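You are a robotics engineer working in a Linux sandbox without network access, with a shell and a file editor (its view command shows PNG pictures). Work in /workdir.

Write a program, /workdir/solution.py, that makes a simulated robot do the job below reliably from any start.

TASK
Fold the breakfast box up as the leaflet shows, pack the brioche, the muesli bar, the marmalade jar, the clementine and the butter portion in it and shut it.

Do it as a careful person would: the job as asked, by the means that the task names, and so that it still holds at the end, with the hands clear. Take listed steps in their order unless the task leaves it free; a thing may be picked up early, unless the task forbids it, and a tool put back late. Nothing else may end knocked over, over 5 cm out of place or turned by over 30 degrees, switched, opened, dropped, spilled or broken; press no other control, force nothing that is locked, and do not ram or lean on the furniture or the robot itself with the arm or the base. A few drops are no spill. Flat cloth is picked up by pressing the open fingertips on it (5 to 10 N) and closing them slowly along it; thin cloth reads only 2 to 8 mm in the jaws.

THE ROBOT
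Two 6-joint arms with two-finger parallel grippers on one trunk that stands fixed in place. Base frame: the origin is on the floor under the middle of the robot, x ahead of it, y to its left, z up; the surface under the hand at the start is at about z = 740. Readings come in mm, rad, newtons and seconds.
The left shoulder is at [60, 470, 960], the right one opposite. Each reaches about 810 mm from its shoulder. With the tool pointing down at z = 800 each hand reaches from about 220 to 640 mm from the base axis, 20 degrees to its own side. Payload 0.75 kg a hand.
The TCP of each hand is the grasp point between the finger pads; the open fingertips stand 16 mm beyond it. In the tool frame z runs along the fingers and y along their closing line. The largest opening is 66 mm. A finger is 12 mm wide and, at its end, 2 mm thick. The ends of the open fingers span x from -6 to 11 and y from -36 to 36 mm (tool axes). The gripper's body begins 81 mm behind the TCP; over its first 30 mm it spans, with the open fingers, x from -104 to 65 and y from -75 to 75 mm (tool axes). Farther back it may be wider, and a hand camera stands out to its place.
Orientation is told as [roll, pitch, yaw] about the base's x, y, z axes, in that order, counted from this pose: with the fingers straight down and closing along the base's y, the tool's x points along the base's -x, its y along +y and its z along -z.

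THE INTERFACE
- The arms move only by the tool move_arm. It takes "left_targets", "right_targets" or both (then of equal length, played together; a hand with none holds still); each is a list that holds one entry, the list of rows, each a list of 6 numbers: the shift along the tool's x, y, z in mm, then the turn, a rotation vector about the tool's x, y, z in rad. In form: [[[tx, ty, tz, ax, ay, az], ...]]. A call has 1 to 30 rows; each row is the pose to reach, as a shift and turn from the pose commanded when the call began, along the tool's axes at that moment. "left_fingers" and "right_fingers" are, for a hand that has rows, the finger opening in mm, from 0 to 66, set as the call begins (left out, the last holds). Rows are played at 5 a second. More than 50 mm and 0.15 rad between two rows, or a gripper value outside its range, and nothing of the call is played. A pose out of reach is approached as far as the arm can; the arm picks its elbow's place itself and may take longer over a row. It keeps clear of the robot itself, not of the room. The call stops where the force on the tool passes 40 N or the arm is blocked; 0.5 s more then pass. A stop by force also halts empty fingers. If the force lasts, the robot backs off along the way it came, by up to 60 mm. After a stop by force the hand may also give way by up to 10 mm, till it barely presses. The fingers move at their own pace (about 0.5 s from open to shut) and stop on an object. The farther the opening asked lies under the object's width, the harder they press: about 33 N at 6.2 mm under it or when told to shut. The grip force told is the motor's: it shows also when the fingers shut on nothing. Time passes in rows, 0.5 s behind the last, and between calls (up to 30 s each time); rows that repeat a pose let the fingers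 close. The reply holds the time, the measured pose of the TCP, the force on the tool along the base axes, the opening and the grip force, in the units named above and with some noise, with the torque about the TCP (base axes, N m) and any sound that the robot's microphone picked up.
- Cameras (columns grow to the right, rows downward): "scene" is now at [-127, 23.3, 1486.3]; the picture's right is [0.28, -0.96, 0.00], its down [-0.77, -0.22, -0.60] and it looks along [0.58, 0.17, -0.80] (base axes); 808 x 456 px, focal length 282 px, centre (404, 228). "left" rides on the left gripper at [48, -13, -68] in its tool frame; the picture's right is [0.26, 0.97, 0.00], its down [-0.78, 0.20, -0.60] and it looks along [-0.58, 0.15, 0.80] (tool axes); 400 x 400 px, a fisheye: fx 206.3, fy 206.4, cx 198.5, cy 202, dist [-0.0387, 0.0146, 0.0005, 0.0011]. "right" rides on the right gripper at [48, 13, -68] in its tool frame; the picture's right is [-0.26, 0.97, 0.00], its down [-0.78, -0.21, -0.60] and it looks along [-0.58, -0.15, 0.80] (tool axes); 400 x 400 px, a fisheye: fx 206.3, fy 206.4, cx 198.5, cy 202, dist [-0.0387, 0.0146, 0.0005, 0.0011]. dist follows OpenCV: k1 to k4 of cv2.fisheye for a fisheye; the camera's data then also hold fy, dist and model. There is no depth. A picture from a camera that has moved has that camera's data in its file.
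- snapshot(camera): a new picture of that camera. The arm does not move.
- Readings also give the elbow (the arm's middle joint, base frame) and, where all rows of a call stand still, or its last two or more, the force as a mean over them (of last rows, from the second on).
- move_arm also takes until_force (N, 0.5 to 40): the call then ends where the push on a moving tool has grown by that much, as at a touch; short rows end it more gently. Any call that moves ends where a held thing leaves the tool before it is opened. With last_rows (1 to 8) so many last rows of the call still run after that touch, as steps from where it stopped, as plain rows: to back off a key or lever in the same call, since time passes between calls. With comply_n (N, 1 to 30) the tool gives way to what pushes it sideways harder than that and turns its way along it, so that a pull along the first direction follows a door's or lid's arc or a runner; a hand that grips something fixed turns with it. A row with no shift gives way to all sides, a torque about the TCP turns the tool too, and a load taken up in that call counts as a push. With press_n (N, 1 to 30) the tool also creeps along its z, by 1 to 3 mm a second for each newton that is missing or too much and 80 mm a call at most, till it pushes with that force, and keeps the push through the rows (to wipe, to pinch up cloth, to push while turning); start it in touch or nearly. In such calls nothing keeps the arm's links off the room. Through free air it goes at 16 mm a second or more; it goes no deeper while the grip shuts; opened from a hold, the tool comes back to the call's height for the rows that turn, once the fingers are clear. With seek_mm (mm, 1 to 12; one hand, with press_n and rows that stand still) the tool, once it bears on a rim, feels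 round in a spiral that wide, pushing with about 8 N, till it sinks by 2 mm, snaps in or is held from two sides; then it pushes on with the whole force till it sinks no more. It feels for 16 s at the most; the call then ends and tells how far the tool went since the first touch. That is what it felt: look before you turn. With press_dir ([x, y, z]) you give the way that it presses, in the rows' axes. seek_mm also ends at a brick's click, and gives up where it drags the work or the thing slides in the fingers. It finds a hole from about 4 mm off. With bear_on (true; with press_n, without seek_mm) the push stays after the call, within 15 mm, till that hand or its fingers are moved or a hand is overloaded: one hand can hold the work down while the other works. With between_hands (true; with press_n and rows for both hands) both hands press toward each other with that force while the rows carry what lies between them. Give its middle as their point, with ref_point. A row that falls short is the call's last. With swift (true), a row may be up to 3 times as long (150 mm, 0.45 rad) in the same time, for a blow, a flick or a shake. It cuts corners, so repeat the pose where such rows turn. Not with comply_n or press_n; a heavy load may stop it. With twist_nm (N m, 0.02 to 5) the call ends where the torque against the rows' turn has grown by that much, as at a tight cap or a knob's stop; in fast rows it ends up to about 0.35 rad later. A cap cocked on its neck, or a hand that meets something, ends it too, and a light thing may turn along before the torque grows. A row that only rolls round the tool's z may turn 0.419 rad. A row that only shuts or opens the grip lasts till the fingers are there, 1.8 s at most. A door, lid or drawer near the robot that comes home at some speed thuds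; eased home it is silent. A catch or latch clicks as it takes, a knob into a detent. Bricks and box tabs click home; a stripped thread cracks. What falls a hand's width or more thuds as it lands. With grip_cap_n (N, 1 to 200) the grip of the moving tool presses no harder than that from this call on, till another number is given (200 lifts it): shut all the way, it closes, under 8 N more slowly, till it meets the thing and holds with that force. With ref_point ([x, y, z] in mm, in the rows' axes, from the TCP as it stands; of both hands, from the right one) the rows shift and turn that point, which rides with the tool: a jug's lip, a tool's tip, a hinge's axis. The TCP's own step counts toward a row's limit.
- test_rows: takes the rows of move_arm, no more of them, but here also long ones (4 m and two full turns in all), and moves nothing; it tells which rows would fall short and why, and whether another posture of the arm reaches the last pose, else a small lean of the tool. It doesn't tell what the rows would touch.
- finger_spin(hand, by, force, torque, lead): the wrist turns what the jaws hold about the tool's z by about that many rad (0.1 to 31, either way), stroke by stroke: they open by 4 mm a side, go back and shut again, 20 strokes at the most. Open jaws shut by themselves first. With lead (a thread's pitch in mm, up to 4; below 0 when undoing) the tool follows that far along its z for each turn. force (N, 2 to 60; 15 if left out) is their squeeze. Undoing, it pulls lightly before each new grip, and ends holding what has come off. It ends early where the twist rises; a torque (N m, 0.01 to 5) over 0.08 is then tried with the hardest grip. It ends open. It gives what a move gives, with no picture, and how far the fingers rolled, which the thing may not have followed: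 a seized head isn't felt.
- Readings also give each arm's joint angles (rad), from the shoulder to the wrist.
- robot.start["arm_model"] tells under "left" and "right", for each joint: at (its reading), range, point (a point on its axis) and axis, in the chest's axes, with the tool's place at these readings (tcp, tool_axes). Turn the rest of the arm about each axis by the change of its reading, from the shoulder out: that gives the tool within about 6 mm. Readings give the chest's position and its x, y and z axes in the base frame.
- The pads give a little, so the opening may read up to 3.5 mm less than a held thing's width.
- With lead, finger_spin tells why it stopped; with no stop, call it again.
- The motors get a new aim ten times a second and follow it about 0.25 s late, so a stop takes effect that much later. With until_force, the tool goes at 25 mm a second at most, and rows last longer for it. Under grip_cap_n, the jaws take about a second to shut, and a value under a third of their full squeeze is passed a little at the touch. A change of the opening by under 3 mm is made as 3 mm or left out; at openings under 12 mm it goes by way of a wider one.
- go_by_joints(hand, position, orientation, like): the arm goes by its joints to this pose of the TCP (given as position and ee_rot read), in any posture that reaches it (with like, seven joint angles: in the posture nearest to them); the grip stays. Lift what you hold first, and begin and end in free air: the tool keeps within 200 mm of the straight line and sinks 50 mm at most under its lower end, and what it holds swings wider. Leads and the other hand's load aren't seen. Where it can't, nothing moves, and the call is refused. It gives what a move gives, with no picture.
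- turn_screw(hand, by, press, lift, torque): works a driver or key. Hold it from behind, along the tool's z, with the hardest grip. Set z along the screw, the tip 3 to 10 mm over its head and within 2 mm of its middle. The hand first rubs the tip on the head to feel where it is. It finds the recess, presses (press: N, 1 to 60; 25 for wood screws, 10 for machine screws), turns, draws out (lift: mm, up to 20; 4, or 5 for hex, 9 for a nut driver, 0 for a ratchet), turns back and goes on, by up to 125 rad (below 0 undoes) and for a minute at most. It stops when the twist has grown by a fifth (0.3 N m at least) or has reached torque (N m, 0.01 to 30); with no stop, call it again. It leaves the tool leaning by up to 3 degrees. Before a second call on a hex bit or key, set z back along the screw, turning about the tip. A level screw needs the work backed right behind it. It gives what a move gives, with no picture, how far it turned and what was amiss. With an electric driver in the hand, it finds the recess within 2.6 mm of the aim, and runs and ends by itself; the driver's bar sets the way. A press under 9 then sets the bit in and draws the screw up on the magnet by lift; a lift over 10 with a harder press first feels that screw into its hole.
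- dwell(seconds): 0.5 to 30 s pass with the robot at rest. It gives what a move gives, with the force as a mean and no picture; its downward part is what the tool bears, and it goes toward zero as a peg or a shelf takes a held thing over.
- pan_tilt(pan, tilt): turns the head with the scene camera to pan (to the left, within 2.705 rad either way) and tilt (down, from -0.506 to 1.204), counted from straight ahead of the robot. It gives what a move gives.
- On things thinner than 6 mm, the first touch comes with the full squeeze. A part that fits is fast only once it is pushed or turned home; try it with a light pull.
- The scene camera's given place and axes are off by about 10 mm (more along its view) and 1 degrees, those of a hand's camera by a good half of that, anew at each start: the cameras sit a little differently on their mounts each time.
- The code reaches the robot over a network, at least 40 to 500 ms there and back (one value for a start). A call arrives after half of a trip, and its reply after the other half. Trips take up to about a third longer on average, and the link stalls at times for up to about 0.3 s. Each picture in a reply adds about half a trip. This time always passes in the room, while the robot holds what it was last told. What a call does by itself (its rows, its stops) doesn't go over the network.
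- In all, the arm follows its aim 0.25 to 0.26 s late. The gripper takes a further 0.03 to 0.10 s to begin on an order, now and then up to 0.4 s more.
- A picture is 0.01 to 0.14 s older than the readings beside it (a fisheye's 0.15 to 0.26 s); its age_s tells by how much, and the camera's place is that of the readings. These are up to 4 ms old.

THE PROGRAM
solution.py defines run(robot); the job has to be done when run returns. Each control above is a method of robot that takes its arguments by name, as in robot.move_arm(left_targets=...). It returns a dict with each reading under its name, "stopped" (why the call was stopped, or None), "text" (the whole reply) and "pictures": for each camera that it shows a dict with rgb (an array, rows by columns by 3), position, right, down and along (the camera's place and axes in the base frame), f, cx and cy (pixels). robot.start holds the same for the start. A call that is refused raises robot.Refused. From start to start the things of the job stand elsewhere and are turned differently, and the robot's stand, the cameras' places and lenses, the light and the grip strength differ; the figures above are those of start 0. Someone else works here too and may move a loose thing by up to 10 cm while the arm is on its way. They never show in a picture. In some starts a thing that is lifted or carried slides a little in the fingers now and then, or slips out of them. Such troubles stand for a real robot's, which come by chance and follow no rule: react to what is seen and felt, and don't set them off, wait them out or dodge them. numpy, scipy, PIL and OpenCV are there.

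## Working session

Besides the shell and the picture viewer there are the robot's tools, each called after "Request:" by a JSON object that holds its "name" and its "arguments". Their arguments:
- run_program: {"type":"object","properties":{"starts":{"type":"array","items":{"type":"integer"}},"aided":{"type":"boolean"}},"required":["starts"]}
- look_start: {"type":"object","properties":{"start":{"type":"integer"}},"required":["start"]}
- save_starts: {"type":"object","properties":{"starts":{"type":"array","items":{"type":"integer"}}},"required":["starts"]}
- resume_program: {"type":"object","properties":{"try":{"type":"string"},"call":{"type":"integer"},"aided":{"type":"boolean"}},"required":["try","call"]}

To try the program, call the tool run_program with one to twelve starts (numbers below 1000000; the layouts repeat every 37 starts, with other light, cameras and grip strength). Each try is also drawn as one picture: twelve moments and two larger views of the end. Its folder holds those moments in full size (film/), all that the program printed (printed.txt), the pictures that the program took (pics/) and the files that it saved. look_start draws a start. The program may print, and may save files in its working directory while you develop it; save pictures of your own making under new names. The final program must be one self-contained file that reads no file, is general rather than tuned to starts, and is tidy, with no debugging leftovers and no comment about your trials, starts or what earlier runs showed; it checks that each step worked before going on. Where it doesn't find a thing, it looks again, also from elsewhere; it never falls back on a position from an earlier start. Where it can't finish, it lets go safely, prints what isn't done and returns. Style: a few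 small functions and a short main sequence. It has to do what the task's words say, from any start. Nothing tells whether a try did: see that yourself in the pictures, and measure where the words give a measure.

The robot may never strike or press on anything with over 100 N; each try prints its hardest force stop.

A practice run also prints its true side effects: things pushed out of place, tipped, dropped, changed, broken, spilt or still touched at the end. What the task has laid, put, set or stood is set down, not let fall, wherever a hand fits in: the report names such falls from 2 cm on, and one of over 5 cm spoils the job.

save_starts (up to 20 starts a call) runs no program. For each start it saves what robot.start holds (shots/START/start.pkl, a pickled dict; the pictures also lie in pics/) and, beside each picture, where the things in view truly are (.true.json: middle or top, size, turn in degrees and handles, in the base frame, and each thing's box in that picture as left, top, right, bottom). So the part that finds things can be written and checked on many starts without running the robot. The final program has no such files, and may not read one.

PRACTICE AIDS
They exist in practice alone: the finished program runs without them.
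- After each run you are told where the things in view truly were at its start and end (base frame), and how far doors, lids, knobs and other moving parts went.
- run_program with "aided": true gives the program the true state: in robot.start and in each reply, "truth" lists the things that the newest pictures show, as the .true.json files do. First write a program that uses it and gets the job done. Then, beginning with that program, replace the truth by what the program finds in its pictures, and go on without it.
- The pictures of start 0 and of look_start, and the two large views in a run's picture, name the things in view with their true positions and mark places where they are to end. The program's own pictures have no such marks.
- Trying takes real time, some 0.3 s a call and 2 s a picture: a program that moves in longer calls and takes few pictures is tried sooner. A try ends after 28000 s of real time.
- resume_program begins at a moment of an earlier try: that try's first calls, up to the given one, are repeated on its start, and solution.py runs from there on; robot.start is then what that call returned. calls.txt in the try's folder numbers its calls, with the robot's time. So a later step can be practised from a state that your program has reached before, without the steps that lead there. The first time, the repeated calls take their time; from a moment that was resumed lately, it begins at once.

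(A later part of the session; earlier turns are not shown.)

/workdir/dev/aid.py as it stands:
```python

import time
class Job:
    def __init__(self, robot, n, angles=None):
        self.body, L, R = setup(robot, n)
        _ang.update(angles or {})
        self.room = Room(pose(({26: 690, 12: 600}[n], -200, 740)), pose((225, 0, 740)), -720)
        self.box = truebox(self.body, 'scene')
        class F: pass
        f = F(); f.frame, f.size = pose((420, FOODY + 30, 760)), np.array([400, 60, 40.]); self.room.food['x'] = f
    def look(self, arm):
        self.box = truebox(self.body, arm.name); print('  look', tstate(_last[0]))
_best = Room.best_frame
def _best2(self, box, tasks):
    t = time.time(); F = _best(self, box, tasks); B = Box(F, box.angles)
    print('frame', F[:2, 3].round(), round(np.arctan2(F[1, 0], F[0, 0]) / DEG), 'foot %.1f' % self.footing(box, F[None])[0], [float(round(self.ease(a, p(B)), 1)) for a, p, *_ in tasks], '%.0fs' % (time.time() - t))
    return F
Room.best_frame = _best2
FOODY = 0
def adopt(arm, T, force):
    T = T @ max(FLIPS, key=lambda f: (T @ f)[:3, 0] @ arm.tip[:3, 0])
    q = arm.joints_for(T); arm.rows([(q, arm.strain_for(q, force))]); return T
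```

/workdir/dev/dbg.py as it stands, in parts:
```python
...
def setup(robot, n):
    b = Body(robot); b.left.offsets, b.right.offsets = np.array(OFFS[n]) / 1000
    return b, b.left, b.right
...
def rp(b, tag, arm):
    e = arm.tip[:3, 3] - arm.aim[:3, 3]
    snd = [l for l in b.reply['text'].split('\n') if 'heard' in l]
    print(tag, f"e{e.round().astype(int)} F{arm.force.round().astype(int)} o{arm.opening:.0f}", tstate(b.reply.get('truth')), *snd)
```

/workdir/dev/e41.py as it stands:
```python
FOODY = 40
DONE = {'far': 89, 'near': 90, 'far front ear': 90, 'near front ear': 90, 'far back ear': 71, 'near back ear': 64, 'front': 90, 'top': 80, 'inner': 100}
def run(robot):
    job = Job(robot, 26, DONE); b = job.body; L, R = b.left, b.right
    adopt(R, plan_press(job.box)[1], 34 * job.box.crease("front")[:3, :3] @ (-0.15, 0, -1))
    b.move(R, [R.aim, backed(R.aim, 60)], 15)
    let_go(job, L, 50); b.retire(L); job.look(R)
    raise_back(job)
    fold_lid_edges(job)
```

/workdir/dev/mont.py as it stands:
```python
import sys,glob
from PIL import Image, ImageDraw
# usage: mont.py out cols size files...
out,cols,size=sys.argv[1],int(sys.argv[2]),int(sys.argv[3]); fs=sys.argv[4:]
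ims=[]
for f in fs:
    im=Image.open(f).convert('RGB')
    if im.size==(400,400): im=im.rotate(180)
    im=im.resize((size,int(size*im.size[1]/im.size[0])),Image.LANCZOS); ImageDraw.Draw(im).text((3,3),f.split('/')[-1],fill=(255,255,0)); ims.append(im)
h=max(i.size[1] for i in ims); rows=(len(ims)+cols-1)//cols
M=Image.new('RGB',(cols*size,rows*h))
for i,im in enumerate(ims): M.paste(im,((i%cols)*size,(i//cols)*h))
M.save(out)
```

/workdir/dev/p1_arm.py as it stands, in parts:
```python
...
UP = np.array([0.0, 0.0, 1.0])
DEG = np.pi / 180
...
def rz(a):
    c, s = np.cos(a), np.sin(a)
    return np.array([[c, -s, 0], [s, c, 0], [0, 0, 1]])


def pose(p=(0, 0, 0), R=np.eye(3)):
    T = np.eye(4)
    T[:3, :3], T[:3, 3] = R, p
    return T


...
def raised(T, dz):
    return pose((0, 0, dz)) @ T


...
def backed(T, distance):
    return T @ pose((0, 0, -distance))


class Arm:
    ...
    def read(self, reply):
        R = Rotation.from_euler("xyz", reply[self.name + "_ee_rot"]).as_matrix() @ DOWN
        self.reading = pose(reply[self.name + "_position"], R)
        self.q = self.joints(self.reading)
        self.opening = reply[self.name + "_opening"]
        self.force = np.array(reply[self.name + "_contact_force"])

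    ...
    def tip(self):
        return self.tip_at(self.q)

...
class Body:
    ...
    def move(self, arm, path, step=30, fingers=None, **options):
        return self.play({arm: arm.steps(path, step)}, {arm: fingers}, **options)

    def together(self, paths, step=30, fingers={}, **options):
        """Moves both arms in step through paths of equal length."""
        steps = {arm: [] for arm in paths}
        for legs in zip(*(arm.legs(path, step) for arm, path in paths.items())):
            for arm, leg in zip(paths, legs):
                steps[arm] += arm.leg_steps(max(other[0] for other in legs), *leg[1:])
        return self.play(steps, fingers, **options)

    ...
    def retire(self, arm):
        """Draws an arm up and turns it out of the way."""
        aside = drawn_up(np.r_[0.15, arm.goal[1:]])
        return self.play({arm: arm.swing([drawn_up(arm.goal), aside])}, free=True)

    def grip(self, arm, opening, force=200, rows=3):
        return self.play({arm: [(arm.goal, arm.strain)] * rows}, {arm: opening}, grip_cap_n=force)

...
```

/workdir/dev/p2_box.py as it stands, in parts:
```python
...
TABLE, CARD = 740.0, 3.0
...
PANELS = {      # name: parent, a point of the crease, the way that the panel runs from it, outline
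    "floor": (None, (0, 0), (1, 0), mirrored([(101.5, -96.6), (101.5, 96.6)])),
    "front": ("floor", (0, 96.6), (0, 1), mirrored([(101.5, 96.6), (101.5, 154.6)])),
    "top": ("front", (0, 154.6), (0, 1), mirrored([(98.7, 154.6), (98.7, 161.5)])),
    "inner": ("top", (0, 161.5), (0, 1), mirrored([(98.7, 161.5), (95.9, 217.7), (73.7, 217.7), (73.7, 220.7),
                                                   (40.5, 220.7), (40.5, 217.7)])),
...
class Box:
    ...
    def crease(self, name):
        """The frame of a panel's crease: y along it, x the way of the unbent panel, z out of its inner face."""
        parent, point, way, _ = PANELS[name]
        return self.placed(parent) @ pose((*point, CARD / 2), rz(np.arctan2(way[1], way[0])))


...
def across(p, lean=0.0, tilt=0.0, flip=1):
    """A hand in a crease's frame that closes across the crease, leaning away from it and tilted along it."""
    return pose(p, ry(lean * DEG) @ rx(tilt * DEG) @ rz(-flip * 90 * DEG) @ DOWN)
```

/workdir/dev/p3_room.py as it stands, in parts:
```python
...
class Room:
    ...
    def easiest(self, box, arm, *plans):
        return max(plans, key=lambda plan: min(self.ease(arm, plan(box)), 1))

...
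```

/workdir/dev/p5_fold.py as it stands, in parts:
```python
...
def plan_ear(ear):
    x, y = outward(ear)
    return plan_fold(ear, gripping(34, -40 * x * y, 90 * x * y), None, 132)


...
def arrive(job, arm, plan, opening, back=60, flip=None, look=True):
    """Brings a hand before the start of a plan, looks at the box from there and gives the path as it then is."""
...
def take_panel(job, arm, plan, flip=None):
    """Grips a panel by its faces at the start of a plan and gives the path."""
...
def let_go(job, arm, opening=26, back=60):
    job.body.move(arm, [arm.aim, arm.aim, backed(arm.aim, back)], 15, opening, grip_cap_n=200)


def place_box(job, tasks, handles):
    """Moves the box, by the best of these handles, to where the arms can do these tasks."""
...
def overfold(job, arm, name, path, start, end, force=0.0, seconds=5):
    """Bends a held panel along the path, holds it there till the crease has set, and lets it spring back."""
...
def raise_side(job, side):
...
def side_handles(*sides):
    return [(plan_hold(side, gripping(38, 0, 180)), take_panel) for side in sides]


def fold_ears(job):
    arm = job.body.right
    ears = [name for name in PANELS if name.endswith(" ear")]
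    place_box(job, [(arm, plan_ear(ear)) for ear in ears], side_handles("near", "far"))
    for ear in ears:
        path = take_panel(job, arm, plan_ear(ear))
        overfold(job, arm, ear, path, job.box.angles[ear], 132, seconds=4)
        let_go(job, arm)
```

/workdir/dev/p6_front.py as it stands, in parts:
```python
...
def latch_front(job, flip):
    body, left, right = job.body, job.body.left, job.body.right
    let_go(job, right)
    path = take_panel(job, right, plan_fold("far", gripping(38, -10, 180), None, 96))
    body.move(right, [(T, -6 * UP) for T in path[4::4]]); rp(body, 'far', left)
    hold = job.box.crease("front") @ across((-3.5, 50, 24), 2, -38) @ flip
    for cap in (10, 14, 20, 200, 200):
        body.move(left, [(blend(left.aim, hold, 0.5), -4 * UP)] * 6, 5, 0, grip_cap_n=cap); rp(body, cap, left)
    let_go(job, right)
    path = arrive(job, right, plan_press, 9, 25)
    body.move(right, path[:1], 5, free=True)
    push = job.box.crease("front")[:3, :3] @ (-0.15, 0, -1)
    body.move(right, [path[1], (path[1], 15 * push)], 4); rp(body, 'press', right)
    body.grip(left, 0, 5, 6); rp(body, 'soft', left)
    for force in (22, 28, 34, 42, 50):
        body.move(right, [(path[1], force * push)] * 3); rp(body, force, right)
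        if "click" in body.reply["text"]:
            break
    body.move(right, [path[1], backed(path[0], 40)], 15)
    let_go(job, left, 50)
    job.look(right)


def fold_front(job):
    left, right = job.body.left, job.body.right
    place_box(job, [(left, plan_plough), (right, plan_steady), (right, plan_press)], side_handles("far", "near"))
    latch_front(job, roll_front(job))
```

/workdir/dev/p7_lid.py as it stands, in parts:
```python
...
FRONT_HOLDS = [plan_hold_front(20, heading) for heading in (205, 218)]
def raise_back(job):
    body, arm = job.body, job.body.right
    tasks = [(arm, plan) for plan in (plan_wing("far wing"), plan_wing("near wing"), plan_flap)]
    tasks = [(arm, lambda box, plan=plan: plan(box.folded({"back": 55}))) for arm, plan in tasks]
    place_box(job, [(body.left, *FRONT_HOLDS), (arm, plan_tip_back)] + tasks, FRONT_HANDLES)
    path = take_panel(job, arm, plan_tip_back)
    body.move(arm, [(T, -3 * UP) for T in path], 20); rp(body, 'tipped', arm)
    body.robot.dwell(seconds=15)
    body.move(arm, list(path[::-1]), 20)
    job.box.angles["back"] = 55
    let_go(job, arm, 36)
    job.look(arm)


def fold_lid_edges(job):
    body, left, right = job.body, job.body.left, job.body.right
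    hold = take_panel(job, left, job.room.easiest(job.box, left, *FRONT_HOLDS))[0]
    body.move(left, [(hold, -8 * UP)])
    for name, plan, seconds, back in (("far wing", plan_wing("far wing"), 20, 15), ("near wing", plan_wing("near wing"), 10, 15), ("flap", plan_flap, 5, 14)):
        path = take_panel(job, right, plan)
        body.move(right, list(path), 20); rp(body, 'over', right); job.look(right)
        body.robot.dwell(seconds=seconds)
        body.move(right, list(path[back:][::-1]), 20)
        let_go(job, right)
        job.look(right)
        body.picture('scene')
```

View /workdir/runs/075_start26/film.png

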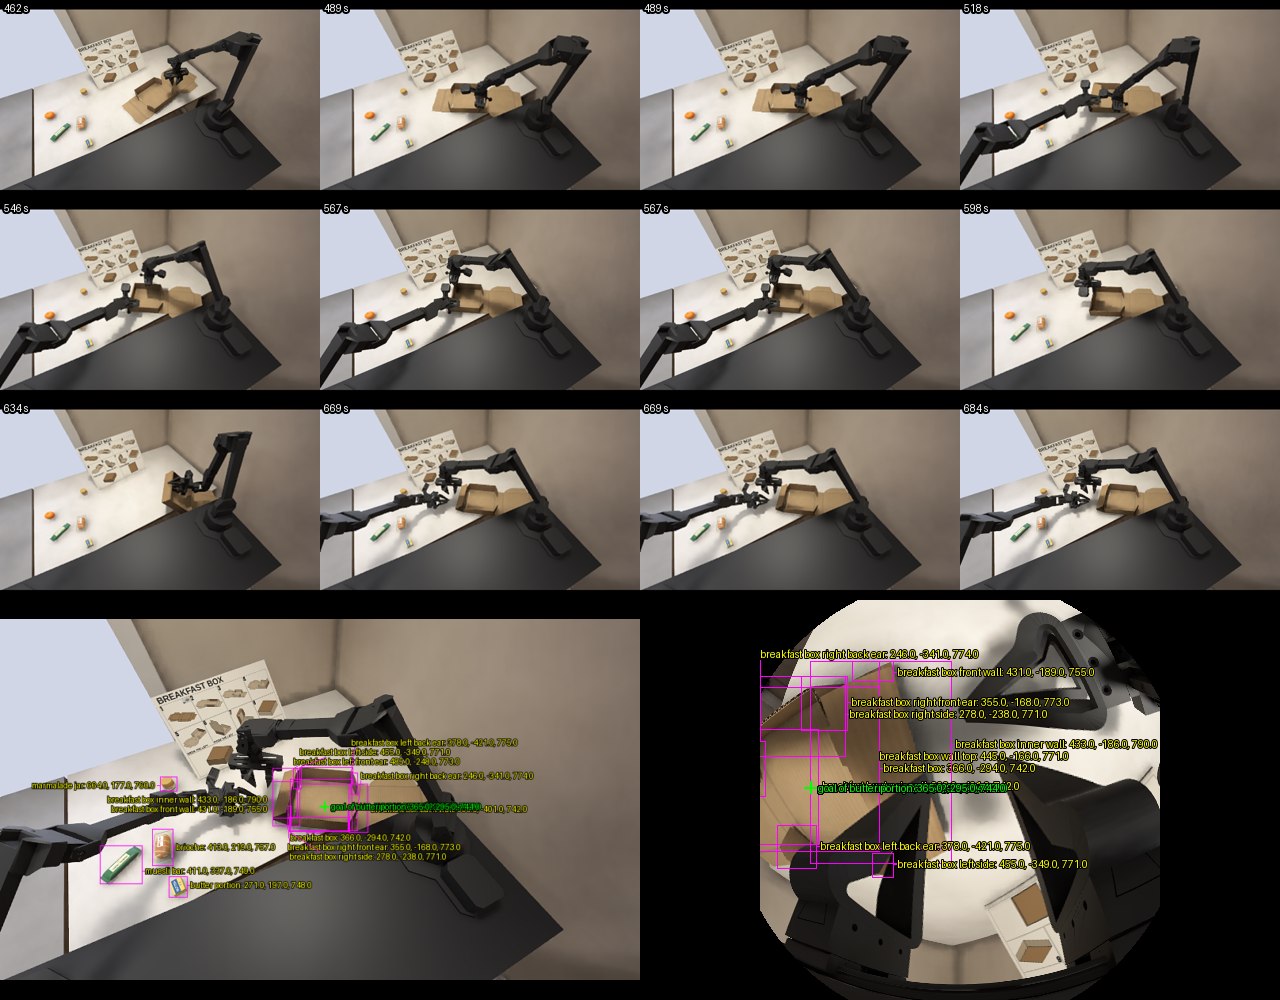

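```bash
cd /workdir && sed -n '210,235p' runs/075_start26/calls.txt | tr '\n' ';'
```

```text
210 567.2 s move_arm;211 567.4 s snapshot;212 569.5 s move_arm;213 571.5 s move_arm;214 577.0 s move_arm;215 577.2 s snapshot;216 584.4 s move_arm;217 591.1 s move_arm;218 591.4 s snapshot;219 593.5 s move_arm;220 594.7 s move_arm;221 596.2 s move_arm;222 598.3 s move_arm;223 598.6 s snapshot;224 605.6 s move_arm;225 609.6 s move_arm;226 609.8 s snapshot;227 611.9 s move_arm;228 613.0 s move_arm;229 617.8 s move_arm;230 633.6 s dwell;231 638.3 s move_arm;232 641.3 s move_arm;233 641.5 s snapshot;234 648.5 s move_arm;235 649.9 s move_arm;
```

```bash
cd /workdir && sed -i 's/90 \* x \* y), None, 132)/90 * x * y), None, 150)/' dev/p5_fold.py && python - <<'EOF'
s = open('dev/e41.py').read()
s = s[:s.index("    adopt")] + '''    for ear, t in (('far back ear', 5), ('near back ear', 12)):
        path = take_panel(job, R, plan_ear(ear))
        overfold(job, R, ear, path, job.box.angles[ear], 150, seconds=t)
        let_go(job, R)
    job.look(R)
    raise_back(job)
    fold_lid_edges(job)
'''
open('dev/e41.py','w').write(s.replace('FOODY = 40', 'FOODY = 100'))
EOF
./mk dev/e41.py
```

```text
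(no output)
```

Request:
{"name": "resume_program", "arguments": {"try": "075_start26", "call": 215, "aided": true}}

```text
start 26: the program crashed; ended at 768 s after 56 calls; force stops 2, the hardest at 45 N; side effects: bb box inner is still touched; picture: runs/076_start26/film.png
truly, at the start (base frame, mm): breakfast box middle [423.0, -117.0, 741.0], turned 168.0 degrees; brioche middle [413.0, 219.0, 757.0], turned -7.0 degrees; breakfast box inside top [422.0, -119.0, 743.0], turned 168.0 degrees; muesli bar middle [411.0, 337.0, 749.0], turned 127.0 degrees; marmalade jar middle [664.0, 177.0, 760.0], turned 74.0 degrees; clementine middle [554.0, 393.0, 759.0], turned 70.0 degrees; butter portion middle [271.0, 197.0, 748.0], turned 11.0 degrees; breakfast box right side middle [295.0, -90.0, 741.0], turned to 0.0 degrees (shut 90.0, open 0.0); breakfast box right front ear middle [320.0, 30.0, 741.0], turned to -0.0 degrees (shut 90.0, open 0.0); breakfast box right back ear middle [270.0, -210.0, 741.0], turned to 0.0 degrees (shut 90.0, open 0.0); breakfast box front wall middle [449.0, 6.0, 741.0], turned to -0.0 degrees (shut 90.0, open 0.0); breakfast box wall top middle [455.0, 38.0, 741.0], turned to -0.0 degrees (shut 90.0, open 0.0); breakfast box back wall middle [397.0, -240.0, 741.0], turned to -0.0 degrees (shut 90.0, open 0.0); breakfast box inner wall middle [462.0, 69.0, 741.0], turned to -0.0 degrees (shut 90.0, open 0.0); breakfast box right lid wing middle [254.0, -337.0, 741.0], turned to 0.0 degrees (shut 90.0, open 0.0); breakfast box left side middle [551.0, -144.0, 741.0], turned to 0.0 degrees (shut 90.0, open 0.0)
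truly, at the end (base frame, mm): breakfast box middle [427.0, -123.0, 742.0], turned -172.0 degrees; brioche middle [413.0, 219.0, 757.0], turned -7.0 degrees; breakfast box inside top [427.0, -125.0, 743.0], turned -172.0 degrees; muesli bar middle [411.0, 337.0, 749.0], turned 127.0 degrees; marmalade jar middle [664.0, 177.0, 760.0], turned 74.0 degrees; clementine middle [554.0, 393.0, 759.0], turned 70.0 degrees; butter portion middle [271.0, 197.0, 748.0], turned 11.0 degrees; breakfast box inner wall middle [413.0, -29.0, 799.0], turned to 77.9 degrees (shut 90.0, open 0.0); breakfast box wall top middle [408.0, 0.0, 795.0], turned to 41.0 degrees (shut 90.0, open 0.0); breakfast box front wall middle [410.0, -13.0, 767.0], turned to 60.6 degrees (shut 90.0, open 0.0); breakfast box right front ear middle [342.0, -40.0, 770.0], turned to 88.0 degrees (shut 90.0, open 0.0); breakfast box left side middle [527.0, -108.0, 771.0], turned to 90.2 degrees (shut 90.0, open 0.0); breakfast box right side middle [326.0, -138.0, 771.0], turned to 90.2 degrees (shut 90.0, open 0.0); breakfast box left back ear middle [518.0, -219.0, 771.0], turned to 59.0 degrees (shut 90.0, open 0.0); breakfast box back wall middle [445.0, -247.0, 742.0], turned to -0.8 degrees (shut 90.0, open 0.0); breakfast box right back ear middle [361.0, -250.0, 771.0], turned to 37.9 degrees (shut 90.0, open 0.0)
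truly, parts that move: breakfast box right side turns from 90 (shut) to 0 (open) degrees: 0 at the start, 0 to 90.2 on the way, 90.2 at the end; breakfast box right front ear turns from 90 (shut) to 0 (open) degrees: -0 at the start, -0 to 93.7 on the way, 88 at the end; breakfast box right back ear turns from 90 (shut) to 0 (open) degrees: 0 at the start, 0 to 101 on the way, 37.9 at the end; breakfast box front wall turns from 90 (shut) to 0 (open) degrees: -0 at the start, -0 to 90.4 on the way, 60.6 at the end; breakfast box wall top turns from 90 (shut) to 0 (open) degrees: -0 at the start, -0 to 81.6 on the way, 41 at the end; breakfast box back wall turns from 90 (shut) to 0 (open) degrees: -0 at the start, -1.8 to 3.7 on the way, -0.8 at the end; breakfast box inner wall turns from 90 (shut) to 0 (open) degrees: -0 at the start, -0 to 119 on the way, 77.9 at the end; breakfast box right lid wing turns from 90 (shut) to 0 (open) degrees: 0 at the start, 0 to 0.2 on the way, 0.2 at the end
  look box[417, -212, 742] -28 t0 farBE=71 far=89 nearBE=64 farFE=90 top=80 inner=99 
over e[1 1 1] F[-6 -3  2] o2 box[504, -207, 742] -64 t0 farBE=113 
  look box[504, -207, 742] -65 t0 farBE=59 near=90 
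over e[ 1 -1  0] F[-5 -6  0] o2 box[500, -94, 742] -16 t0 nearBE=101 nearFE=90 
  look box[466, -51, 742] 7 t0 nearBE=38 
frame [ 410. -100.] 7 foot 1.5 [2.1, 1.2, 1.4, 3.6, 3.7, 1.4] 0s
  look box[466, -51, 742] 7 t0 front=90 
  look box[408, -99, 742] 7 t0 top=78 inner=101 
frame [408. -99.] 7 foot 1.5 [2.2, 1.3, 1.5, 3.6, 3.7, 1.4] 0s
  look box[408, -99, 742] 7 t0 
tipped e[-2  7  0] F[-4  2  9] o32 box[426, -278, 839] 9 t40 back=3 
  look box[408, -107, 742] 7 t0 inner=72 top=44 front=52 nearFE=85 far=87 near=87 back=-1 
  !! left hand out of reach, approached as far as the arm can: row 12 (row 12: the arm would meet the robot's body; short by 17.0 mm and 0.087 rad) stopped in row 12 (left hand): the force on the tool passed its limit at 45 N (the readings are from after the stop) (hand on the other arm); the commanded pose
  look box[408, -107, 742] 7 t0 nearFE=86 
  !! stopped in row 8 (left hand): the force on the tool passed its limit at 43 N (the readings are from after the stop) (hand on the other arm); the commanded pose 
  !! left hand out of reach, approached as far as the arm can: row 11 (row 11: the arm would meet the robot's body; short by 12.0 mm and 0.07 rad)
  look box[415, -112, 742] 7 t0 inner=83 top=36 front=60 nearFE=91 far=90 near=90 
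  !! left hand out of reach, approached as far as the arm can: row 1 (row 1: the arm would meet the robot's body; short by 13.0 mm and 0.052 rad)
  look box[415, -112, 742] 7 t0 
Traceback (most recent call last):
  File "solution.py", line 825, in run
    fold_lid_edges(job)
    ~~~~~~~~~~~~~~^^^^^
  File "solution.py", line 728, in fold_lid_edges
    hold = take_panel(job, left, job.room.easiest(job.box, left, *FRONT_HOLDS))[0]
           ~~~~~~~~~~^^^^^^^^^^^^^^^^^^^^^^^^^^^^^^^^^^^^^^^^^^^^^^^^^^^^^^^^^^
  File "solution.py", line 487, in take_panel
    raise Trouble("the fingers find no card")
<run_path>.Trouble: the fingers find no card
```

```bash
cd /workdir && sed -n '216,250p' runs/076_start26/calls.txt | tr '\n' ';' | sed 's/ s move_arm//g'; python - <<'EOF'
s = open('dev/p7_lid.py').read()
s = s.replace('''    hold = take_panel(job, left, job.room.easiest(job.box, left, *FRONT_HOLDS))[0]
    body.move(left, [(hold, -8 * UP)])
''', '''    hold_front(job)
''').replace('''def fold_lid_edges''', '''def hold_front(job):
    left = job.body.left
    job.body.retire(job.body.right)
    hold = take_panel(job, left, job.room.easiest(job.box, left, *FRONT_HOLDS))[0]
    job.body.move(left, [(hold, -8 * UP)])


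def fold_lid_edges''')
open('dev/p7_lid.py','w').write(s)
s = open('dev/e41.py').read()
s = s.replace("    for ear, t", "    hold_front(job)\n    for ear, t").replace("    job.look(R)\n", "    job.look(R); let_go(job, L, 36); b.retire(L)\n")
open('dev/e41.py','w').write(s)
EOF
./mk dev/e41.py
```

```text
216 577.6 s snapshot;217 584.5;218 586.0;219 586.3 s snapshot;220 588.4;221 589.5;222 595.5;223 601.2 s dwell;224 605.9;225 608.5;226 613.5;227 613.7 s snapshot;228 617.2;229 618.3;230 624.1;231 636.8 s dwell;232 641.4;233 643.6;234 643.8 s snapshot;235 651.0;236 657.1;237 657.4 s snapshot;238 659.4;239 660.5;240 663.1;241 665.2;242 665.5 s snapshot;243 672.5;244 676.5;245 676.7 s snapshot;246 678.8;247 680.0;248 684.7;249 700.5 s dwell;250 705.2;
```

Request:
{"name": "resume_program", "arguments": {"try": "076_start26", "call": 242, "aided": true}}

```text
start 26: the program crashed; ended at 848 s after 56 calls; force stops 0; side effects: none; picture: runs/077_start26/film.png
truly, at the start (base frame, mm): breakfast box middle [423.0, -117.0, 741.0], turned 168.0 degrees; brioche middle [413.0, 219.0, 757.0], turned -7.0 degrees; breakfast box inside top [422.0, -119.0, 743.0], turned 168.0 degrees; muesli bar middle [411.0, 337.0, 749.0], turned 127.0 degrees; marmalade jar middle [664.0, 177.0, 760.0], turned 74.0 degrees; clementine middle [554.0, 393.0, 759.0], turned 70.0 degrees; butter portion middle [271.0, 197.0, 748.0], turned 11.0 degrees; breakfast box right side middle [295.0, -90.0, 741.0], turned to 0.0 degrees (shut 90.0, open 0.0); breakfast box right front ear middle [320.0, 30.0, 741.0], turned to -0.0 degrees (shut 90.0, open 0.0); breakfast box right back ear middle [270.0, -210.0, 741.0], turned to 0.0 degrees (shut 90.0, open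 0.0); breakfast box front wall middle [449.0, 6.0, 741.0], turned to -0.0 degrees (shut 90.0, open 0.0); breakfast box wall top middle [455.0, 38.0, 741.0], turned to -0.0 degrees (shut 90.0, open 0.0); breakfast box back wall middle [397.0, -240.0, 741.0], turned to -0.0 degrees (shut 90.0, open 0.0); breakfast box inner wall middle [462.0, 69.0, 741.0], turned to -0.0 degrees (shut 90.0, open 0.0); breakfast box right lid wing middle [254.0, -337.0, 741.0], turned to 0.0 degrees (shut 90.0, open 0.0); breakfast box left side middle [551.0, -144.0, 741.0], turned to 0.0 degrees (shut 90.0, open 0.0)
truly, at the end (base frame, mm): breakfast box middle [403.0, -101.0, 788.0], turned -169.0 degrees; brioche middle [413.0, 219.0, 757.0], turned -7.0 degrees; breakfast box inside top [403.0, -103.0, 788.0], turned -169.0 degrees; muesli bar middle [411.0, 337.0, 749.0], turned 127.0 degrees; marmalade jar middle [664.0, 177.0, 760.0], turned 74.0 degrees; clementine middle [554.0, 393.0, 759.0], turned 70.0 degrees; butter portion middle [271.0, 197.0, 748.0], turned 11.0 degrees; breakfast box front wall middle [385.0, -14.0, 863.0], turned to 53.2 degrees (shut 90.0, open 0.0); breakfast box right front ear middle [316.0, -47.0, 860.0], turned to 84.9 degrees (shut 90.0, open 0.0); breakfast box wall top middle [385.0, -12.0, 894.0], turned to 43.9 degrees (shut 90.0, open 0.0); breakfast box inner wall middle [390.0, -40.0, 888.0], turned to 71.4 degrees (shut 90.0, open 0.0); breakfast box right side middle [304.0, -135.0, 813.0], turned to 86.6 degrees (shut 90.0, open 0.0); breakfast box left side middle [506.0, -94.0, 813.0], turned to 86.6 degrees (shut 90.0, open 0.0); breakfast box right back ear middle [349.0, -211.0, 770.0], turned to 88.2 degrees (shut 90.0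, open 0.0); breakfast box back wall middle [425.0, -213.0, 742.0], turned to 29.7 degrees (shut 90.0, open 0.0); breakfast box left back ear middle [494.0, -183.0, 769.0], turned to 85.1 degrees (shut 90.0, open 0.0)
truly, parts that move: breakfast box right side turns from 90 (shut) to 0 (open) degrees: 0 at the start, 0 to 90.1 on the way, 86.6 at the end; breakfast box right front ear turns from 90 (shut) to 0 (open) degrees: -0 at the start, -0 to 89.6 on the way, 84.9 at the end; breakfast box right back ear turns from 90 (shut) to 0 (open) degrees: 0 at the start, 0 to 149.7 on the way, 88.2 at the end; breakfast box front wall turns from 90 (shut) to 0 (open) degrees: -0 at the start, -0 to 90.4 on the way, 53.2 at the end; breakfast box wall top turns from 90 (shut) to 0 (open) degrees: -0 at the start, -0 to 80.2 on the way, 43.9 at the end; breakfast box back wall turns from 90 (shut) to 0 (open) degrees: -0 at the start, -0.8 to 85.2 on the way, 29.7 at the end; breakfast box inner wall turns from 90 (shut) to 0 (open) degrees: -0 at the start, -0 to 107 on the way, 71.4 at the end; breakfast box right lid wing turns from 90 (shut) to 0 (open) degrees: 0 at the start, 0 to 0.2 on the way, 0.2 at the end
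  look box[408, -99, 742] 7 t0 top=78 inner=101 front=90 near=90 far=89 nearBE=38 farBE=59 
  look box[408, -99, 742] 7 t0 
over e[ 1 -1 -3] F[-10  -8   3] o2 box[410, -98, 742] 8 t0 farBE=145 
  look box[409, -98, 742] 7 t0 farBE=85 
over e[ 1 -1 -3] F[ 5  7 -4] o2 box[409, -98, 742] 7 t0 nearBE=150 
  look box[409, -98, 742] 8 t0 nearFE=90 nearBE=89 
frame [409. -98.] 8 foot 1.5 [2.1, 1.3, 1.4, 3.7, 3.7, 1.4] 0s
  look box[409, -98, 742] 8 t0 
tipped e[2 4 5] F[-8 -3 17] o9 box[424, -209, 838] 8 t85 inner=103 back=85 farBE=89 
  look box[408, -90, 759] 8 t11 top=45 inner=72 front=74 farBE=85 back=29 lid=-2 
  look box[403, -101, 788] 11 t29 front=53 near=87 far=87 
  !! left hand out of reach, approached as far as the arm can: row 7 (row 7: joint 6 at its end (1 is at the shoulder); short by 10.0 mm and 0.017 rad)
  look box[403, -101, 788] 11 t29 
  look box[403, -101, 788] 11 t29 
Traceback (most recent call last):
  File "solution.py", line 832, in run
    fold_lid_edges(job)
    ~~~~~~~~~~~~~~^^^^^
  File "solution.py", line 735, in fold_lid_edges
    hold_front(job)
    ~~~~~~~~~~^^^^^
  File "solution.py", line 729, in hold_front
    hold = take_panel(job, left, job.room.easiest(job.box, left, *FRONT_HOLDS))[0]
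           ~~~~~~~~~~^^^^^^^^^^^^^^^^^^^^^^^^^^^^^^^^^^^^^^^^^^^^^^^^^^^^^^^^^^
  File "solution.py", line 487, in take_panel
    raise Trouble("the fingers find no card")
<run_path>.Trouble: the fingers find no card
```

```bash
cd /workdir
python - <<'EOF'
s = open('dev/p5_fold.py').read()
s = s[:s.index("def fold_ears")] + '''def plan_pin(box):
    """The left fingertips come down on the end of the blank."""
    return np.array([box.crease("front") @ across((100, 0, z), 48) @ pose(R=rz(90 * DEG)) for z in (15, 5)])


def fold_ears(job):
    body, left, right = job.body, job.body.left, job.body.right
    ears = [name for name in PANELS if name.endswith(" ear")]
    place_box(job, [(left, plan_pin)] + [(right, plan_ear(ear)) for ear in ears], side_handles("near", "far"))
    body.retire(right)
    pin = arrive(job, left, plan_pin, 50, 40, look=False)
    body.move(left, [*pin, (pin[1], -7 * UP)], 10)
    for ear in ears:
        path = take_panel(job, right, plan_ear(ear))
        overfold(job, right, ear, path, job.box.angles[ear], 150, seconds=4)
        let_go(job, right)
    let_go(job, left, 50, 90)
'''
open('dev/p5_fold.py','w').write(s)
s = open('dev/p6_front.py').read()
a, b = s.index("    for force in (22, 28"), s.index("def fold_front")
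s = s[:a] + '''    body.move(right, [(path[1], force * push) for force in np.linspace(18, 30, 10)]); rp(body, 30, right)
    ridge = pose(left.tip[:3, 3] * (1, 1, 0) + (0, 0, TABLE + 65), hold[:3, :3])
    body.move(left, [raised(ridge, -40)] * 3 + [raised(ridge, 15)], 10, 20, grip_cap_n=200); rp(body, 'out', left)
    body.grip(left, 0)
    body.move(left, [ridge] + [(ridge, -18 * UP)] * 20, 5); rp(body, 'both', left)
    body.together({left: [ridge, backed(ridge, 60)], right: [path[1], backed(path[1], 60)]}, 15)
    body.retire(left)
    job.look(right)


''' + s[b:]
s = s.replace("(10, 14, 20, 200, 200)", "(10, 14, 20, 200)").replace("(-0.15, 0, -1)", "(-0.05, 0, -1)")
open('dev/p6_front.py','w').write(s)
s = open('dev/p7_lid.py').read()
s = s.replace("[(T, -3 * UP) for T in path]", "[(T, -UP * max(0, i - 13)) for i, T in enumerate(path)]").replace('"back": 55', '"back": 30').replace('"back"] = 55', '"back"] = 30')
s = s.replace("(\"far wing\"), 20, 15)", "(\"far wing\"), 4, 14)").replace("(\"near wing\"), 10, 15)", "(\"near wing\"), 4, 14)").replace("let_go(job, arm, 36)", "let_go(job, arm, 40)")
open('dev/p7_lid.py','w').write(s)
EOF
cat dev/e37.py; cat > dev/e42.py <<'EOF'
FOODY = 60
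def run(robot):
    job = Job(robot, 26)
    raise_side(job, 'far'); raise_side(job, 'near'); fold_ears(job); fold_front(job); raise_back(job); fold_lid_edges(job)
EOF
sed -i "s/print('  look', tstate(_last\[0\]))/print('  look', NCALL[0], tstate(_last[0]))/" dev/aid.py
cat >> dev/dbg.py <<'EOF'
NCALL = [0]
class Counting:
    def __init__(s, r): s.r = r
    def __getattr__(s, k):
        v = getattr(s.r, k)
        if k in ('start', 'Refused'): return v
        NCALL[0] += 1; return v
EOF
sed -i 's/b = Body(robot); b.left.offsets/b = Body(Counting(robot)); b.left.offsets/' dev/dbg.py; ./mk dev/e42.py
```

```text
def run(robot):
    job = Job(robot, 26); b = job.body
    b.retire(b.left)
    raise_side(job, 'far'); raise_side(job, 'near'); fold_ears(job); job.look(b.right)
```

Request:
{"name": "resume_program", "arguments": {"try": "023_start26", "call": 28, "aided": true}}

```text
start 26: the program crashed; ended at 726 s after 231 calls; force stops 0; side effects: bb box front is still touched; bb box inner is still touched; picture: runs/078_start26/film.png
truly, at the start (base frame, mm): breakfast box middle [423.0, -117.0, 741.0], turned 168.0 degrees; brioche middle [413.0, 219.0, 757.0], turned -7.0 degrees; breakfast box inside top [422.0, -119.0, 743.0], turned 168.0 degrees; muesli bar middle [411.0, 337.0, 749.0], turned 127.0 degrees; marmalade jar middle [664.0, 177.0, 760.0], turned 74.0 degrees; clementine middle [554.0, 393.0, 759.0], turned 70.0 degrees; butter portion middle [271.0, 197.0, 748.0], turned 11.0 degrees; breakfast box right side middle [295.0, -90.0, 741.0], turned to 0.0 degrees (shut 90.0, open 0.0); breakfast box right front ear middle [320.0, 30.0, 741.0], turned to -0.0 degrees (shut 90.0, open 0.0); breakfast box right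 back ear middle [270.0, -210.0, 741.0], turned to 0.0 degrees (shut 90.0, open 0.0); breakfast box front wall middle [449.0, 6.0, 741.0], turned to -0.0 degrees (shut 90.0, open 0.0); breakfast box wall top middle [455.0, 38.0, 741.0], turned to -0.0 degrees (shut 90.0, open 0.0); breakfast box back wall middle [397.0, -240.0, 741.0], turned to -0.0 degrees (shut 90.0, open 0.0); breakfast box inner wall middle [462.0, 69.0, 741.0], turned to -0.0 degrees (shut 90.0, open 0.0); breakfast box right lid wing middle [254.0, -337.0, 741.0], turned to 0.0 degrees (shut 90.0, open 0.0); breakfast box left side middle [551.0, -144.0, 741.0], turned to 0.0 degrees (shut 90.0, open 0.0)
truly, at the end (base frame, mm): breakfast box middle [437.0, -139.0, 742.0], turned 173.0 degrees; brioche middle [413.0, 219.0, 757.0], turned -7.0 degrees; breakfast box inside top [437.0, -141.0, 743.0], turned 173.0 degrees; muesli bar middle [411.0, 337.0, 749.0], turned 127.0 degrees; marmalade jar middle [664.0, 177.0, 760.0], turned 74.0 degrees; clementine middle [554.0, 393.0, 759.0], turned 70.0 degrees; butter portion middle [271.0, 197.0, 748.0], turned 11.0 degrees; breakfast box inner wall middle [448.0, -50.0, 772.0], turned to 96.0 degrees (shut 90.0, open 0.0); breakfast box front wall middle [449.0, -43.0, 771.0], turned to 89.6 degrees (shut 90.0, open 0.0); breakfast box wall top middle [448.0, -47.0, 800.0], turned to 84.5 degrees (shut 90.0, open 0.0); breakfast box right side middle [336.0, -127.0, 771.0], turned to 89.1 degrees (shut 90.0, open 0.0); breakfast box left side middle [537.0, -152.0, 771.0], turned to 90.7 degrees (shut 90.0, open 0.0); breakfast box lid flap middle [397.0, -457.0, 884.0], turned to 0.2 degrees (shut 90.0, open 0.0); breakfast box right back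 ear middle [353.0, -225.0, 771.0], turned to 86.3 degrees (shut 90.0, open 0.0); breakfast box left back ear middle [496.0, -243.0, 770.0], turned to 86.4 degrees (shut 90.0, open 0.0); breakfast box back wall middle [422.0, -260.0, 756.0], turned to 29.9 degrees (shut 90.0, open 0.0)
truly, parts that move: breakfast box right side turns from 90 (shut) to 0 (open) degrees: 0 at the start, 0 to 148.7 on the way, 89.1 at the end; breakfast box right front ear turns from 90 (shut) to 0 (open) degrees: -0 at the start, -30.4 to 149.6 on the way, 89.6 at the end; breakfast box right back ear turns from 90 (shut) to 0 (open) degrees: 0 at the start, -29.8 to 150 on the way, 86.3 at the end; breakfast box front wall turns from 90 (shut) to 0 (open) degrees: -0 at the start, -6.2 to 90.5 on the way, 89.6 at the end; breakfast box wall top turns from 90 (shut) to 0 (open) degrees: -0 at the start, -1.1 to 93.2 on the way, 84.5 at the end; breakfast box back wall turns from 90 (shut) to 0 (open) degrees: -0 at the start, -7.2 to 83.7 on the way, 29.9 at the end; breakfast box inner wall turns from 90 (shut) to 0 (open) degrees: -0 at the start, -0.9 to 122.4 on the way, 96 at the end; breakfast box right lid wing turns from 90 (shut) to 0 (open) degrees: 0 at the start, -0.5 to 0.1 on the way, 0.1 at the end
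-199, 741] -31 t0 inner=109 top=71 
out e[5 0 1] F[ 1 -2 -4] o20 box[425, -199, 741] -31 t0 farFE=91 top=88 inner=91 near=89  heard: click, click
both e[ 2  4 -2] F[ 2 -7 20] o0 box[425, -199, 741] -31 t0 top=93 inner=87 
  look 191 box[424, -201, 742] -31 t0 
frame [ 440. -140.] -7 foot 1.5 [1.2, 1.1, 2.2, 1.0, 2.1, 1.3] 0s
  look 194 box[424, -201, 742] -31 t0 
  look 199 box[439, -141, 742] -7 t0 top=91 
frame [ 439. -141.] -7 foot 1.5 [1.2, 1.2, 2.2, 1.0, 2.0, 1.4] 0s
  look 202 box[439, -141, 742] -7 t0 
tipped e[2 1 6] F[-3 -3 24] o10 box[424, -254, 837] -6 t84 top=87 inner=93 back=84 farBE=89 
  look 209 box[438, -140, 741] -7 t0 top=84 inner=95 farBE=86 nearBE=86 
  look 213 box[438, -140, 741] -7 t0 
  !! stopped in row 16 (right hand): the arm was blocked; the commanded pose is now the measured one
  look 218 box[437, -139, 742] -7 t0 
  !! stopped in row 5 (right hand): the arm was blocked; the commanded pose is now the measured one
  !! stopped in row 5 (right hand): the arm was blocked; the commanded pose is now the measured one
  !! stopped in row 17 (right hand): the arm was blocked; the commanded pose is now the measured one
  look 223 box[437, -139, 742] -7 t0 
  !! stopped in row 4 (right hand): the arm was blocked; the commanded pose is now the measured one
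  !! stopped in row 5 (right hand): the arm was blocked; the commanded pose is now the measured one
  !! stopped in row 17 (right hand): the arm was blocked; the commanded pose is now the measured one
  look 228 box[437, -139, 742] -7 t0 
  !! stopped in row 4 (right hand): the arm was blocked; the commanded pose is now the measured one
  !! stopped in row 5 (right hand): the arm was blocked; the commanded pose is now the measured one
Traceback (most recent call last):
  File "solution.py", line 841, in run
    raise_side(job, 'far'); raise_side(job, 'near'); fold_ears(job); fold_front(job); raise_back(job); fold_lid_edges(job)
                                                                                                       ~~~~~~~~~~~~~~^^^^^
  File "solution.py", line 747, in fold_lid_edges
    path = take_panel(job, right, plan)
  File "solution.py", line 487, in take_panel
    raise Trouble("the fingers find no card")
<run_path>.Trouble: the fingers find no card
```

```bash
cd /workdir && head -52 runs/078_start26/printed.txt | cut -c1-130; ls runs/078_start26/pics | tail -8; ls runs/078_start26/film; python dev/mont.py view/m.png 3 400 $(ls runs/078_start26/pics/*right.png | tail -1) runs/078_start26/film/11*
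```

```text
  look 4 box[420, -247, 742] -7 t0 
pinch e[ 0 -3  1] F[-7 -2 20] o62 box[420, -247, 742] -7 t0 farBE=3 
roll e[ 3 -3  2] F[-10  -6  14] o56 box[421, -248, 742] -6 t0 farBE=51 
  look 12 box[421, -248, 742] -6 t0 farBE=25 
frame [ 425. -240.] -14 foot 1.3 [1.0, 2.1, 1.0] 0s
  look 15 box[421, -248, 742] -6 t0 
  look 20 box[423, -238, 742] -13 t0 farBE=23 
frame [ 423. -238.] -13 foot 1.2 [1.0, 2.1, 1.0] 0s
  look 23 box[423, -238, 742] -13 t0 
  look 29 box[417, -233, 742] -15 t0 farBE=20 far=27 
  look 31 box[417, -233, 742] -15 t0 
  look 37 box[382, -233, 742] -10 t0 farBE=26 far=44 
  look 39 box[382, -233, 742] -10 t0 
shut e[ 2 -1  0] F[3 2 1] o4 box[377, -232, 741] -10 t0 far=78 
over e[0 4 1] F[ 0 -7 34] o2 box[379, -227, 741] -10 t0 far=141 farBE=-6 farFE=-6 
  look 47 box[383, -234, 742] -10 t0 far=86 farBE=-4 farFE=-11 
frame [ 395. -260.] -7 foot 1.5 [1.0, 1.4, 2.0, 3.3] 0s
  look 50 box[383, -234, 742] -10 t0 
  look 55 box[397, -260, 742] -7 t0 
frame [ 397. -260.] -7 foot 1.5 [1.1, 1.3, 2.0, 3.2] 0s
  look 58 box[397, -260, 742] -7 t0 
pinch e[3 0 1] F[ 4  6 12] o63 box[397, -260, 742] -7 t0 nearFE=4 
roll e[4 0 2] F[-2 -3 22] o57 box[397, -261, 742] -7 t0 nearFE=53 
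  look 66 box[395, -263, 742] -7 t0 nearFE=26 
  look 69 box[395, -263, 742] -7 t0 
  look 75 box[399, -263, 742] -7 t0 nearFE=21 near=27 
  look 77 box[399, -263, 742] -7 t0 
  look 83 box[437, -260, 742] -4 t0 nearFE=24 near=44 
  look 85 box[437, -260, 742] -4 t0 
shut e[ 0 -1  0] F[-3 -3  2] o3 box[442, -259, 741] -3 t0 near=82 
over e[14  3  1] F[-15  -7  31] o2 box[450, -256, 741] -4 t0 near=142 nearFE=-8 nearBE=-8 
  look 93 box[439, -257, 742] -3 t0 near=86 nearFE=-5 nearBE=-13 
frame [ 425. -280.] 0 foot 1.8 [1.2, 1.0, 3.3, 3.5, 2.2, 2.9] 0s
  look 96 box[439, -257, 742] -3 t0 
  look 101 box[425, -278, 742] 1 t0 
frame [ 425. -278.] 1 foot 1.8 [1.3, 1.0, 3.2, 3.4, 2.1, 2.8] 0s
  look 108 box[425, -278, 742] 1 t0 
over e[-1  0 -3] F[-10  -4   1] o2 box[425, -278, 742] 1 t0 farFE=147 far=82 
  look 118 box[426, -278, 742] 1 t0 farFE=86 
over e[ 0 -2 -1] F[-9 -4  2] o2 box[425, -278, 741] 1 t0 farBE=147 
  look 127 box[425, -278, 742] 1 t0 
over e[ 1  0 -1] F[ 4  3 -2] o2 box[425, -278, 742] 1 t0 nearFE=149 
  look 137 box[425, -278, 742] 1 t0 nearFE=86 
over e[ 0  0 -1] F[ 5  3 -4] o2 box[424, -278, 742] 1 t0 nearBE=150 farBE=86 
frame [ 425. -200.] -28 foot 0.8 [0.7, 0.9, 2.4, 2.7] 0s
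  look 148 box[424, -278, 742] 1 t0 nearBE=87 
  look 153 box[424, -203, 742] -27 t0 
frame [ 424. -203.] -27 foot 0.9 [0.9, 0.9, 2.4, 2.7] 0s
  look 156 box[424, -203, 742] -27 t0 
roll e[-3 -3  3] F[-8 10  0] o0 box[425, -210, 741] -29 t0 inner=7 near=91 top=7 nearFE=89 front=74 
roll e[-17  -7  -9] F[-6  8  6] o62 box[425, -206, 741] -28 t0 inner=79 front=87 top=44 farFE=89 
closing e[-23  -9 -10] F[  6 -18   1] o55 box[424, -202, 742] -26 t0 
287_left.json
287_left.png
292_right.json
292_right.png
297_right.json
297_right.png
303_right.json
303_right.png
00_0s.png
01_26s.png
02_46s.png
03_92s.png
04_124s.png
05_160s.png
06_209s.png
07_267s.png
08_343s.png
09_483s.png
10_605s.png
11_726s.png
```

View /workdir/runs/078_start26/film.png

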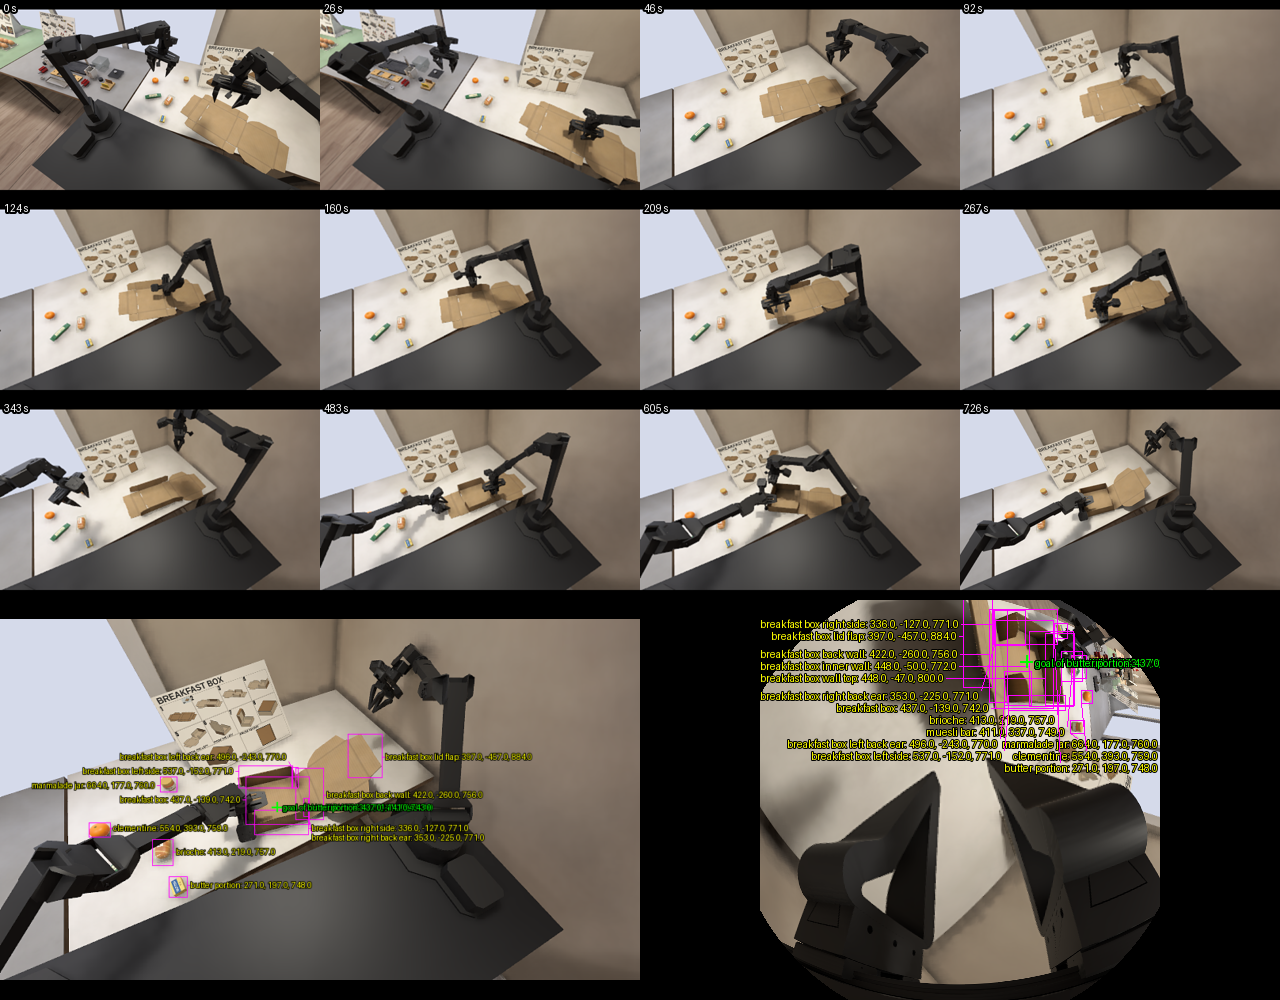

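```bash
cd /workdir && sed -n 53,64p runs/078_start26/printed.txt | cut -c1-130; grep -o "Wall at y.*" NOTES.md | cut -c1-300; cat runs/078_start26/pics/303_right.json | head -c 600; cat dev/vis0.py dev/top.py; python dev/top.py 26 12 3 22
```

```text
  look 171 box[429, -195, 742] -27 t0 inner=84 near=85 far=85 nearBE=81 
far e[-15  -1 -14] F[  3 -10   2] o52 box[428, -195, 741] -28 t0 far=92 
10 e[-16  -7  -7] F[  3 -12  -2] o52 box[428, -196, 741] -28 t0 inner=87 
14 e[-4 -1 -4] F[-1 -4  4] o26 box[429, -196, 741] -29 t0 inner=110 front=89 
20 e[-1  1 -2] F[-3  2  7] o16 box[429, -196, 741] -30 t0 inner=119 top=50 near=87 
200 e[ 0  1 -1] F[-3  0 10] o11 box[429, -197, 742] -30 t0 inner=122 top=53 
  look 181 box[428, -199, 744] -31 t1 inner=120 top=59 
press e[1 1 1] F[11  8 21] o9 box[427, -198, 741] -31 t0 
soft e[1 1 0] F[ 2 -3  6] o10 box[427, -198, 741] -31 t0 top=61 
30 e[-2 -2  0] F[10  8 30] o9 box[425, -199, 741] -31 t0 inner=109 top=71 
out e[5 0 1] F[ 1 -2 -4] o20 box[425, -199, 741] -31 t0 farFE=91 top=88 inner=91 near=89  heard: click, click
both e[ 2  4 -2] F[ 2 -7 20] o0 box[425, -199, 741] -31 t0 top=93 inner=87 
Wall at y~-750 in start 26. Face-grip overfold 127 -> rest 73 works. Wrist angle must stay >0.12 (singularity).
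{"position": [494.9, -614.5, 1010.0], "right": [0.2463, 0.7772, 0.5791], "down": [0.8396, -0.4696, 0.2731], "along": [0.4842, 0.419, -0.7682], "f": 206.3, "cx": 198.5, "cy": 202.0, "fy": 206.4, "dist": [-0.0387, 0.0146, 0.0005, 0.0011], "model": "fisheye", "age_s": 0.226}import numpy as np, cv2, json
from scipy.spatial.transform import Rotation as Rot
from scipy.optimize import least_squares
def load(path):
    p=json.load(open(path[:-4]+'.json')); p['rgb']=cv2.imread(path)[:,:,::-1].copy()
    return p
def camT(p):
    T=np.eye(4); T[:3,:3]=np.array([p['right'],p['down'],p['along']]).T; T[:3,3]=p['position']
    U,_,V=np.linalg.svd(T[:3,:3]); T[:3,:3]=U@V
    return T
def proj(p,T,X):
    c=(X-T[:3,3])@T[:3,:3]
    if 'dist' not in p: return np.stack([p['cx']+p['f']*c[...,0]/c[...,2],p['cy']+p['f']*c[...,1]/c[...,2]],-1)
    r=np.hypot(c[...,0],c[...,1])+1e-9; t=np.arctan2(r,c[...,2]); k=p['dist']; t2=t*t
    d=t*(1+t2*(k[0]+t2*(k[1]+t2*(k[2]+t2*k[3]))))/r
    return np.stack([p['cx']+p['f']*d*c[...,0],p['cy']+p['fy']*d*c[...,1]],-1)
def boxT(x,y,yawdeg,z=740):
    T=np.eye(4); T[:3,:3]=Rot.from_euler('z',yawdeg-180,degrees=True).as_matrix(); T[:3,3]=[x,y,z]; return T
def rect(p,Tc,u0,u1,v0,v1,s=2,z=3):
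    # picture: up = +u, left = +v
    v,u=np.meshgrid(np.arange(v1,v0,-1/s),np.arange(u1,u0,-1/s))
    m=proj(p,Tc,np.stack([u,v,0*u+z],-1)).astype(np.float32)
    return cv2.remap(p['rgb'],m[...,0],m[...,1],cv2.INTER_CUBIC)
import sys,pickle,numpy as np,cv2
ims=[]
for s in sys.argv[1:]:
    p=pickle.load(open(f'shots/{s}/start.pkl','rb'))['pictures']['scene']
    k=3.2; X,Y=np.meshgrid(np.arange(900,50,-k),np.arange(550,-850,-k),indexing='ij')
    d=np.stack([X,Y,X*0+740],-1)-p['position']; z=d@p['along']
    im=cv2.remap(p['rgb'],(p['cx']+p['f']*(d@p['right'])/z).astype('f4'),(p['cy']+p['f']*(d@p['down'])/z).astype('f4'),1)[...,::-1].copy()
    for x in (200,400,600,800): im[int((900-x)/k),::3]=(0,0,255)
    for y in (-600,-400,-200,0,200,400): im[::3,int((550-y)/k)]=(0,0,255) if y else (0,255,0)
    cv2.putText(im,s,(5,20),0,.7,(0,255,255),2); ims.append(im)
cv2.imwrite('view/top.png',np.vstack([np.hstack(ims[i:i+4]) for i in range(0,len(ims),4)]))
```

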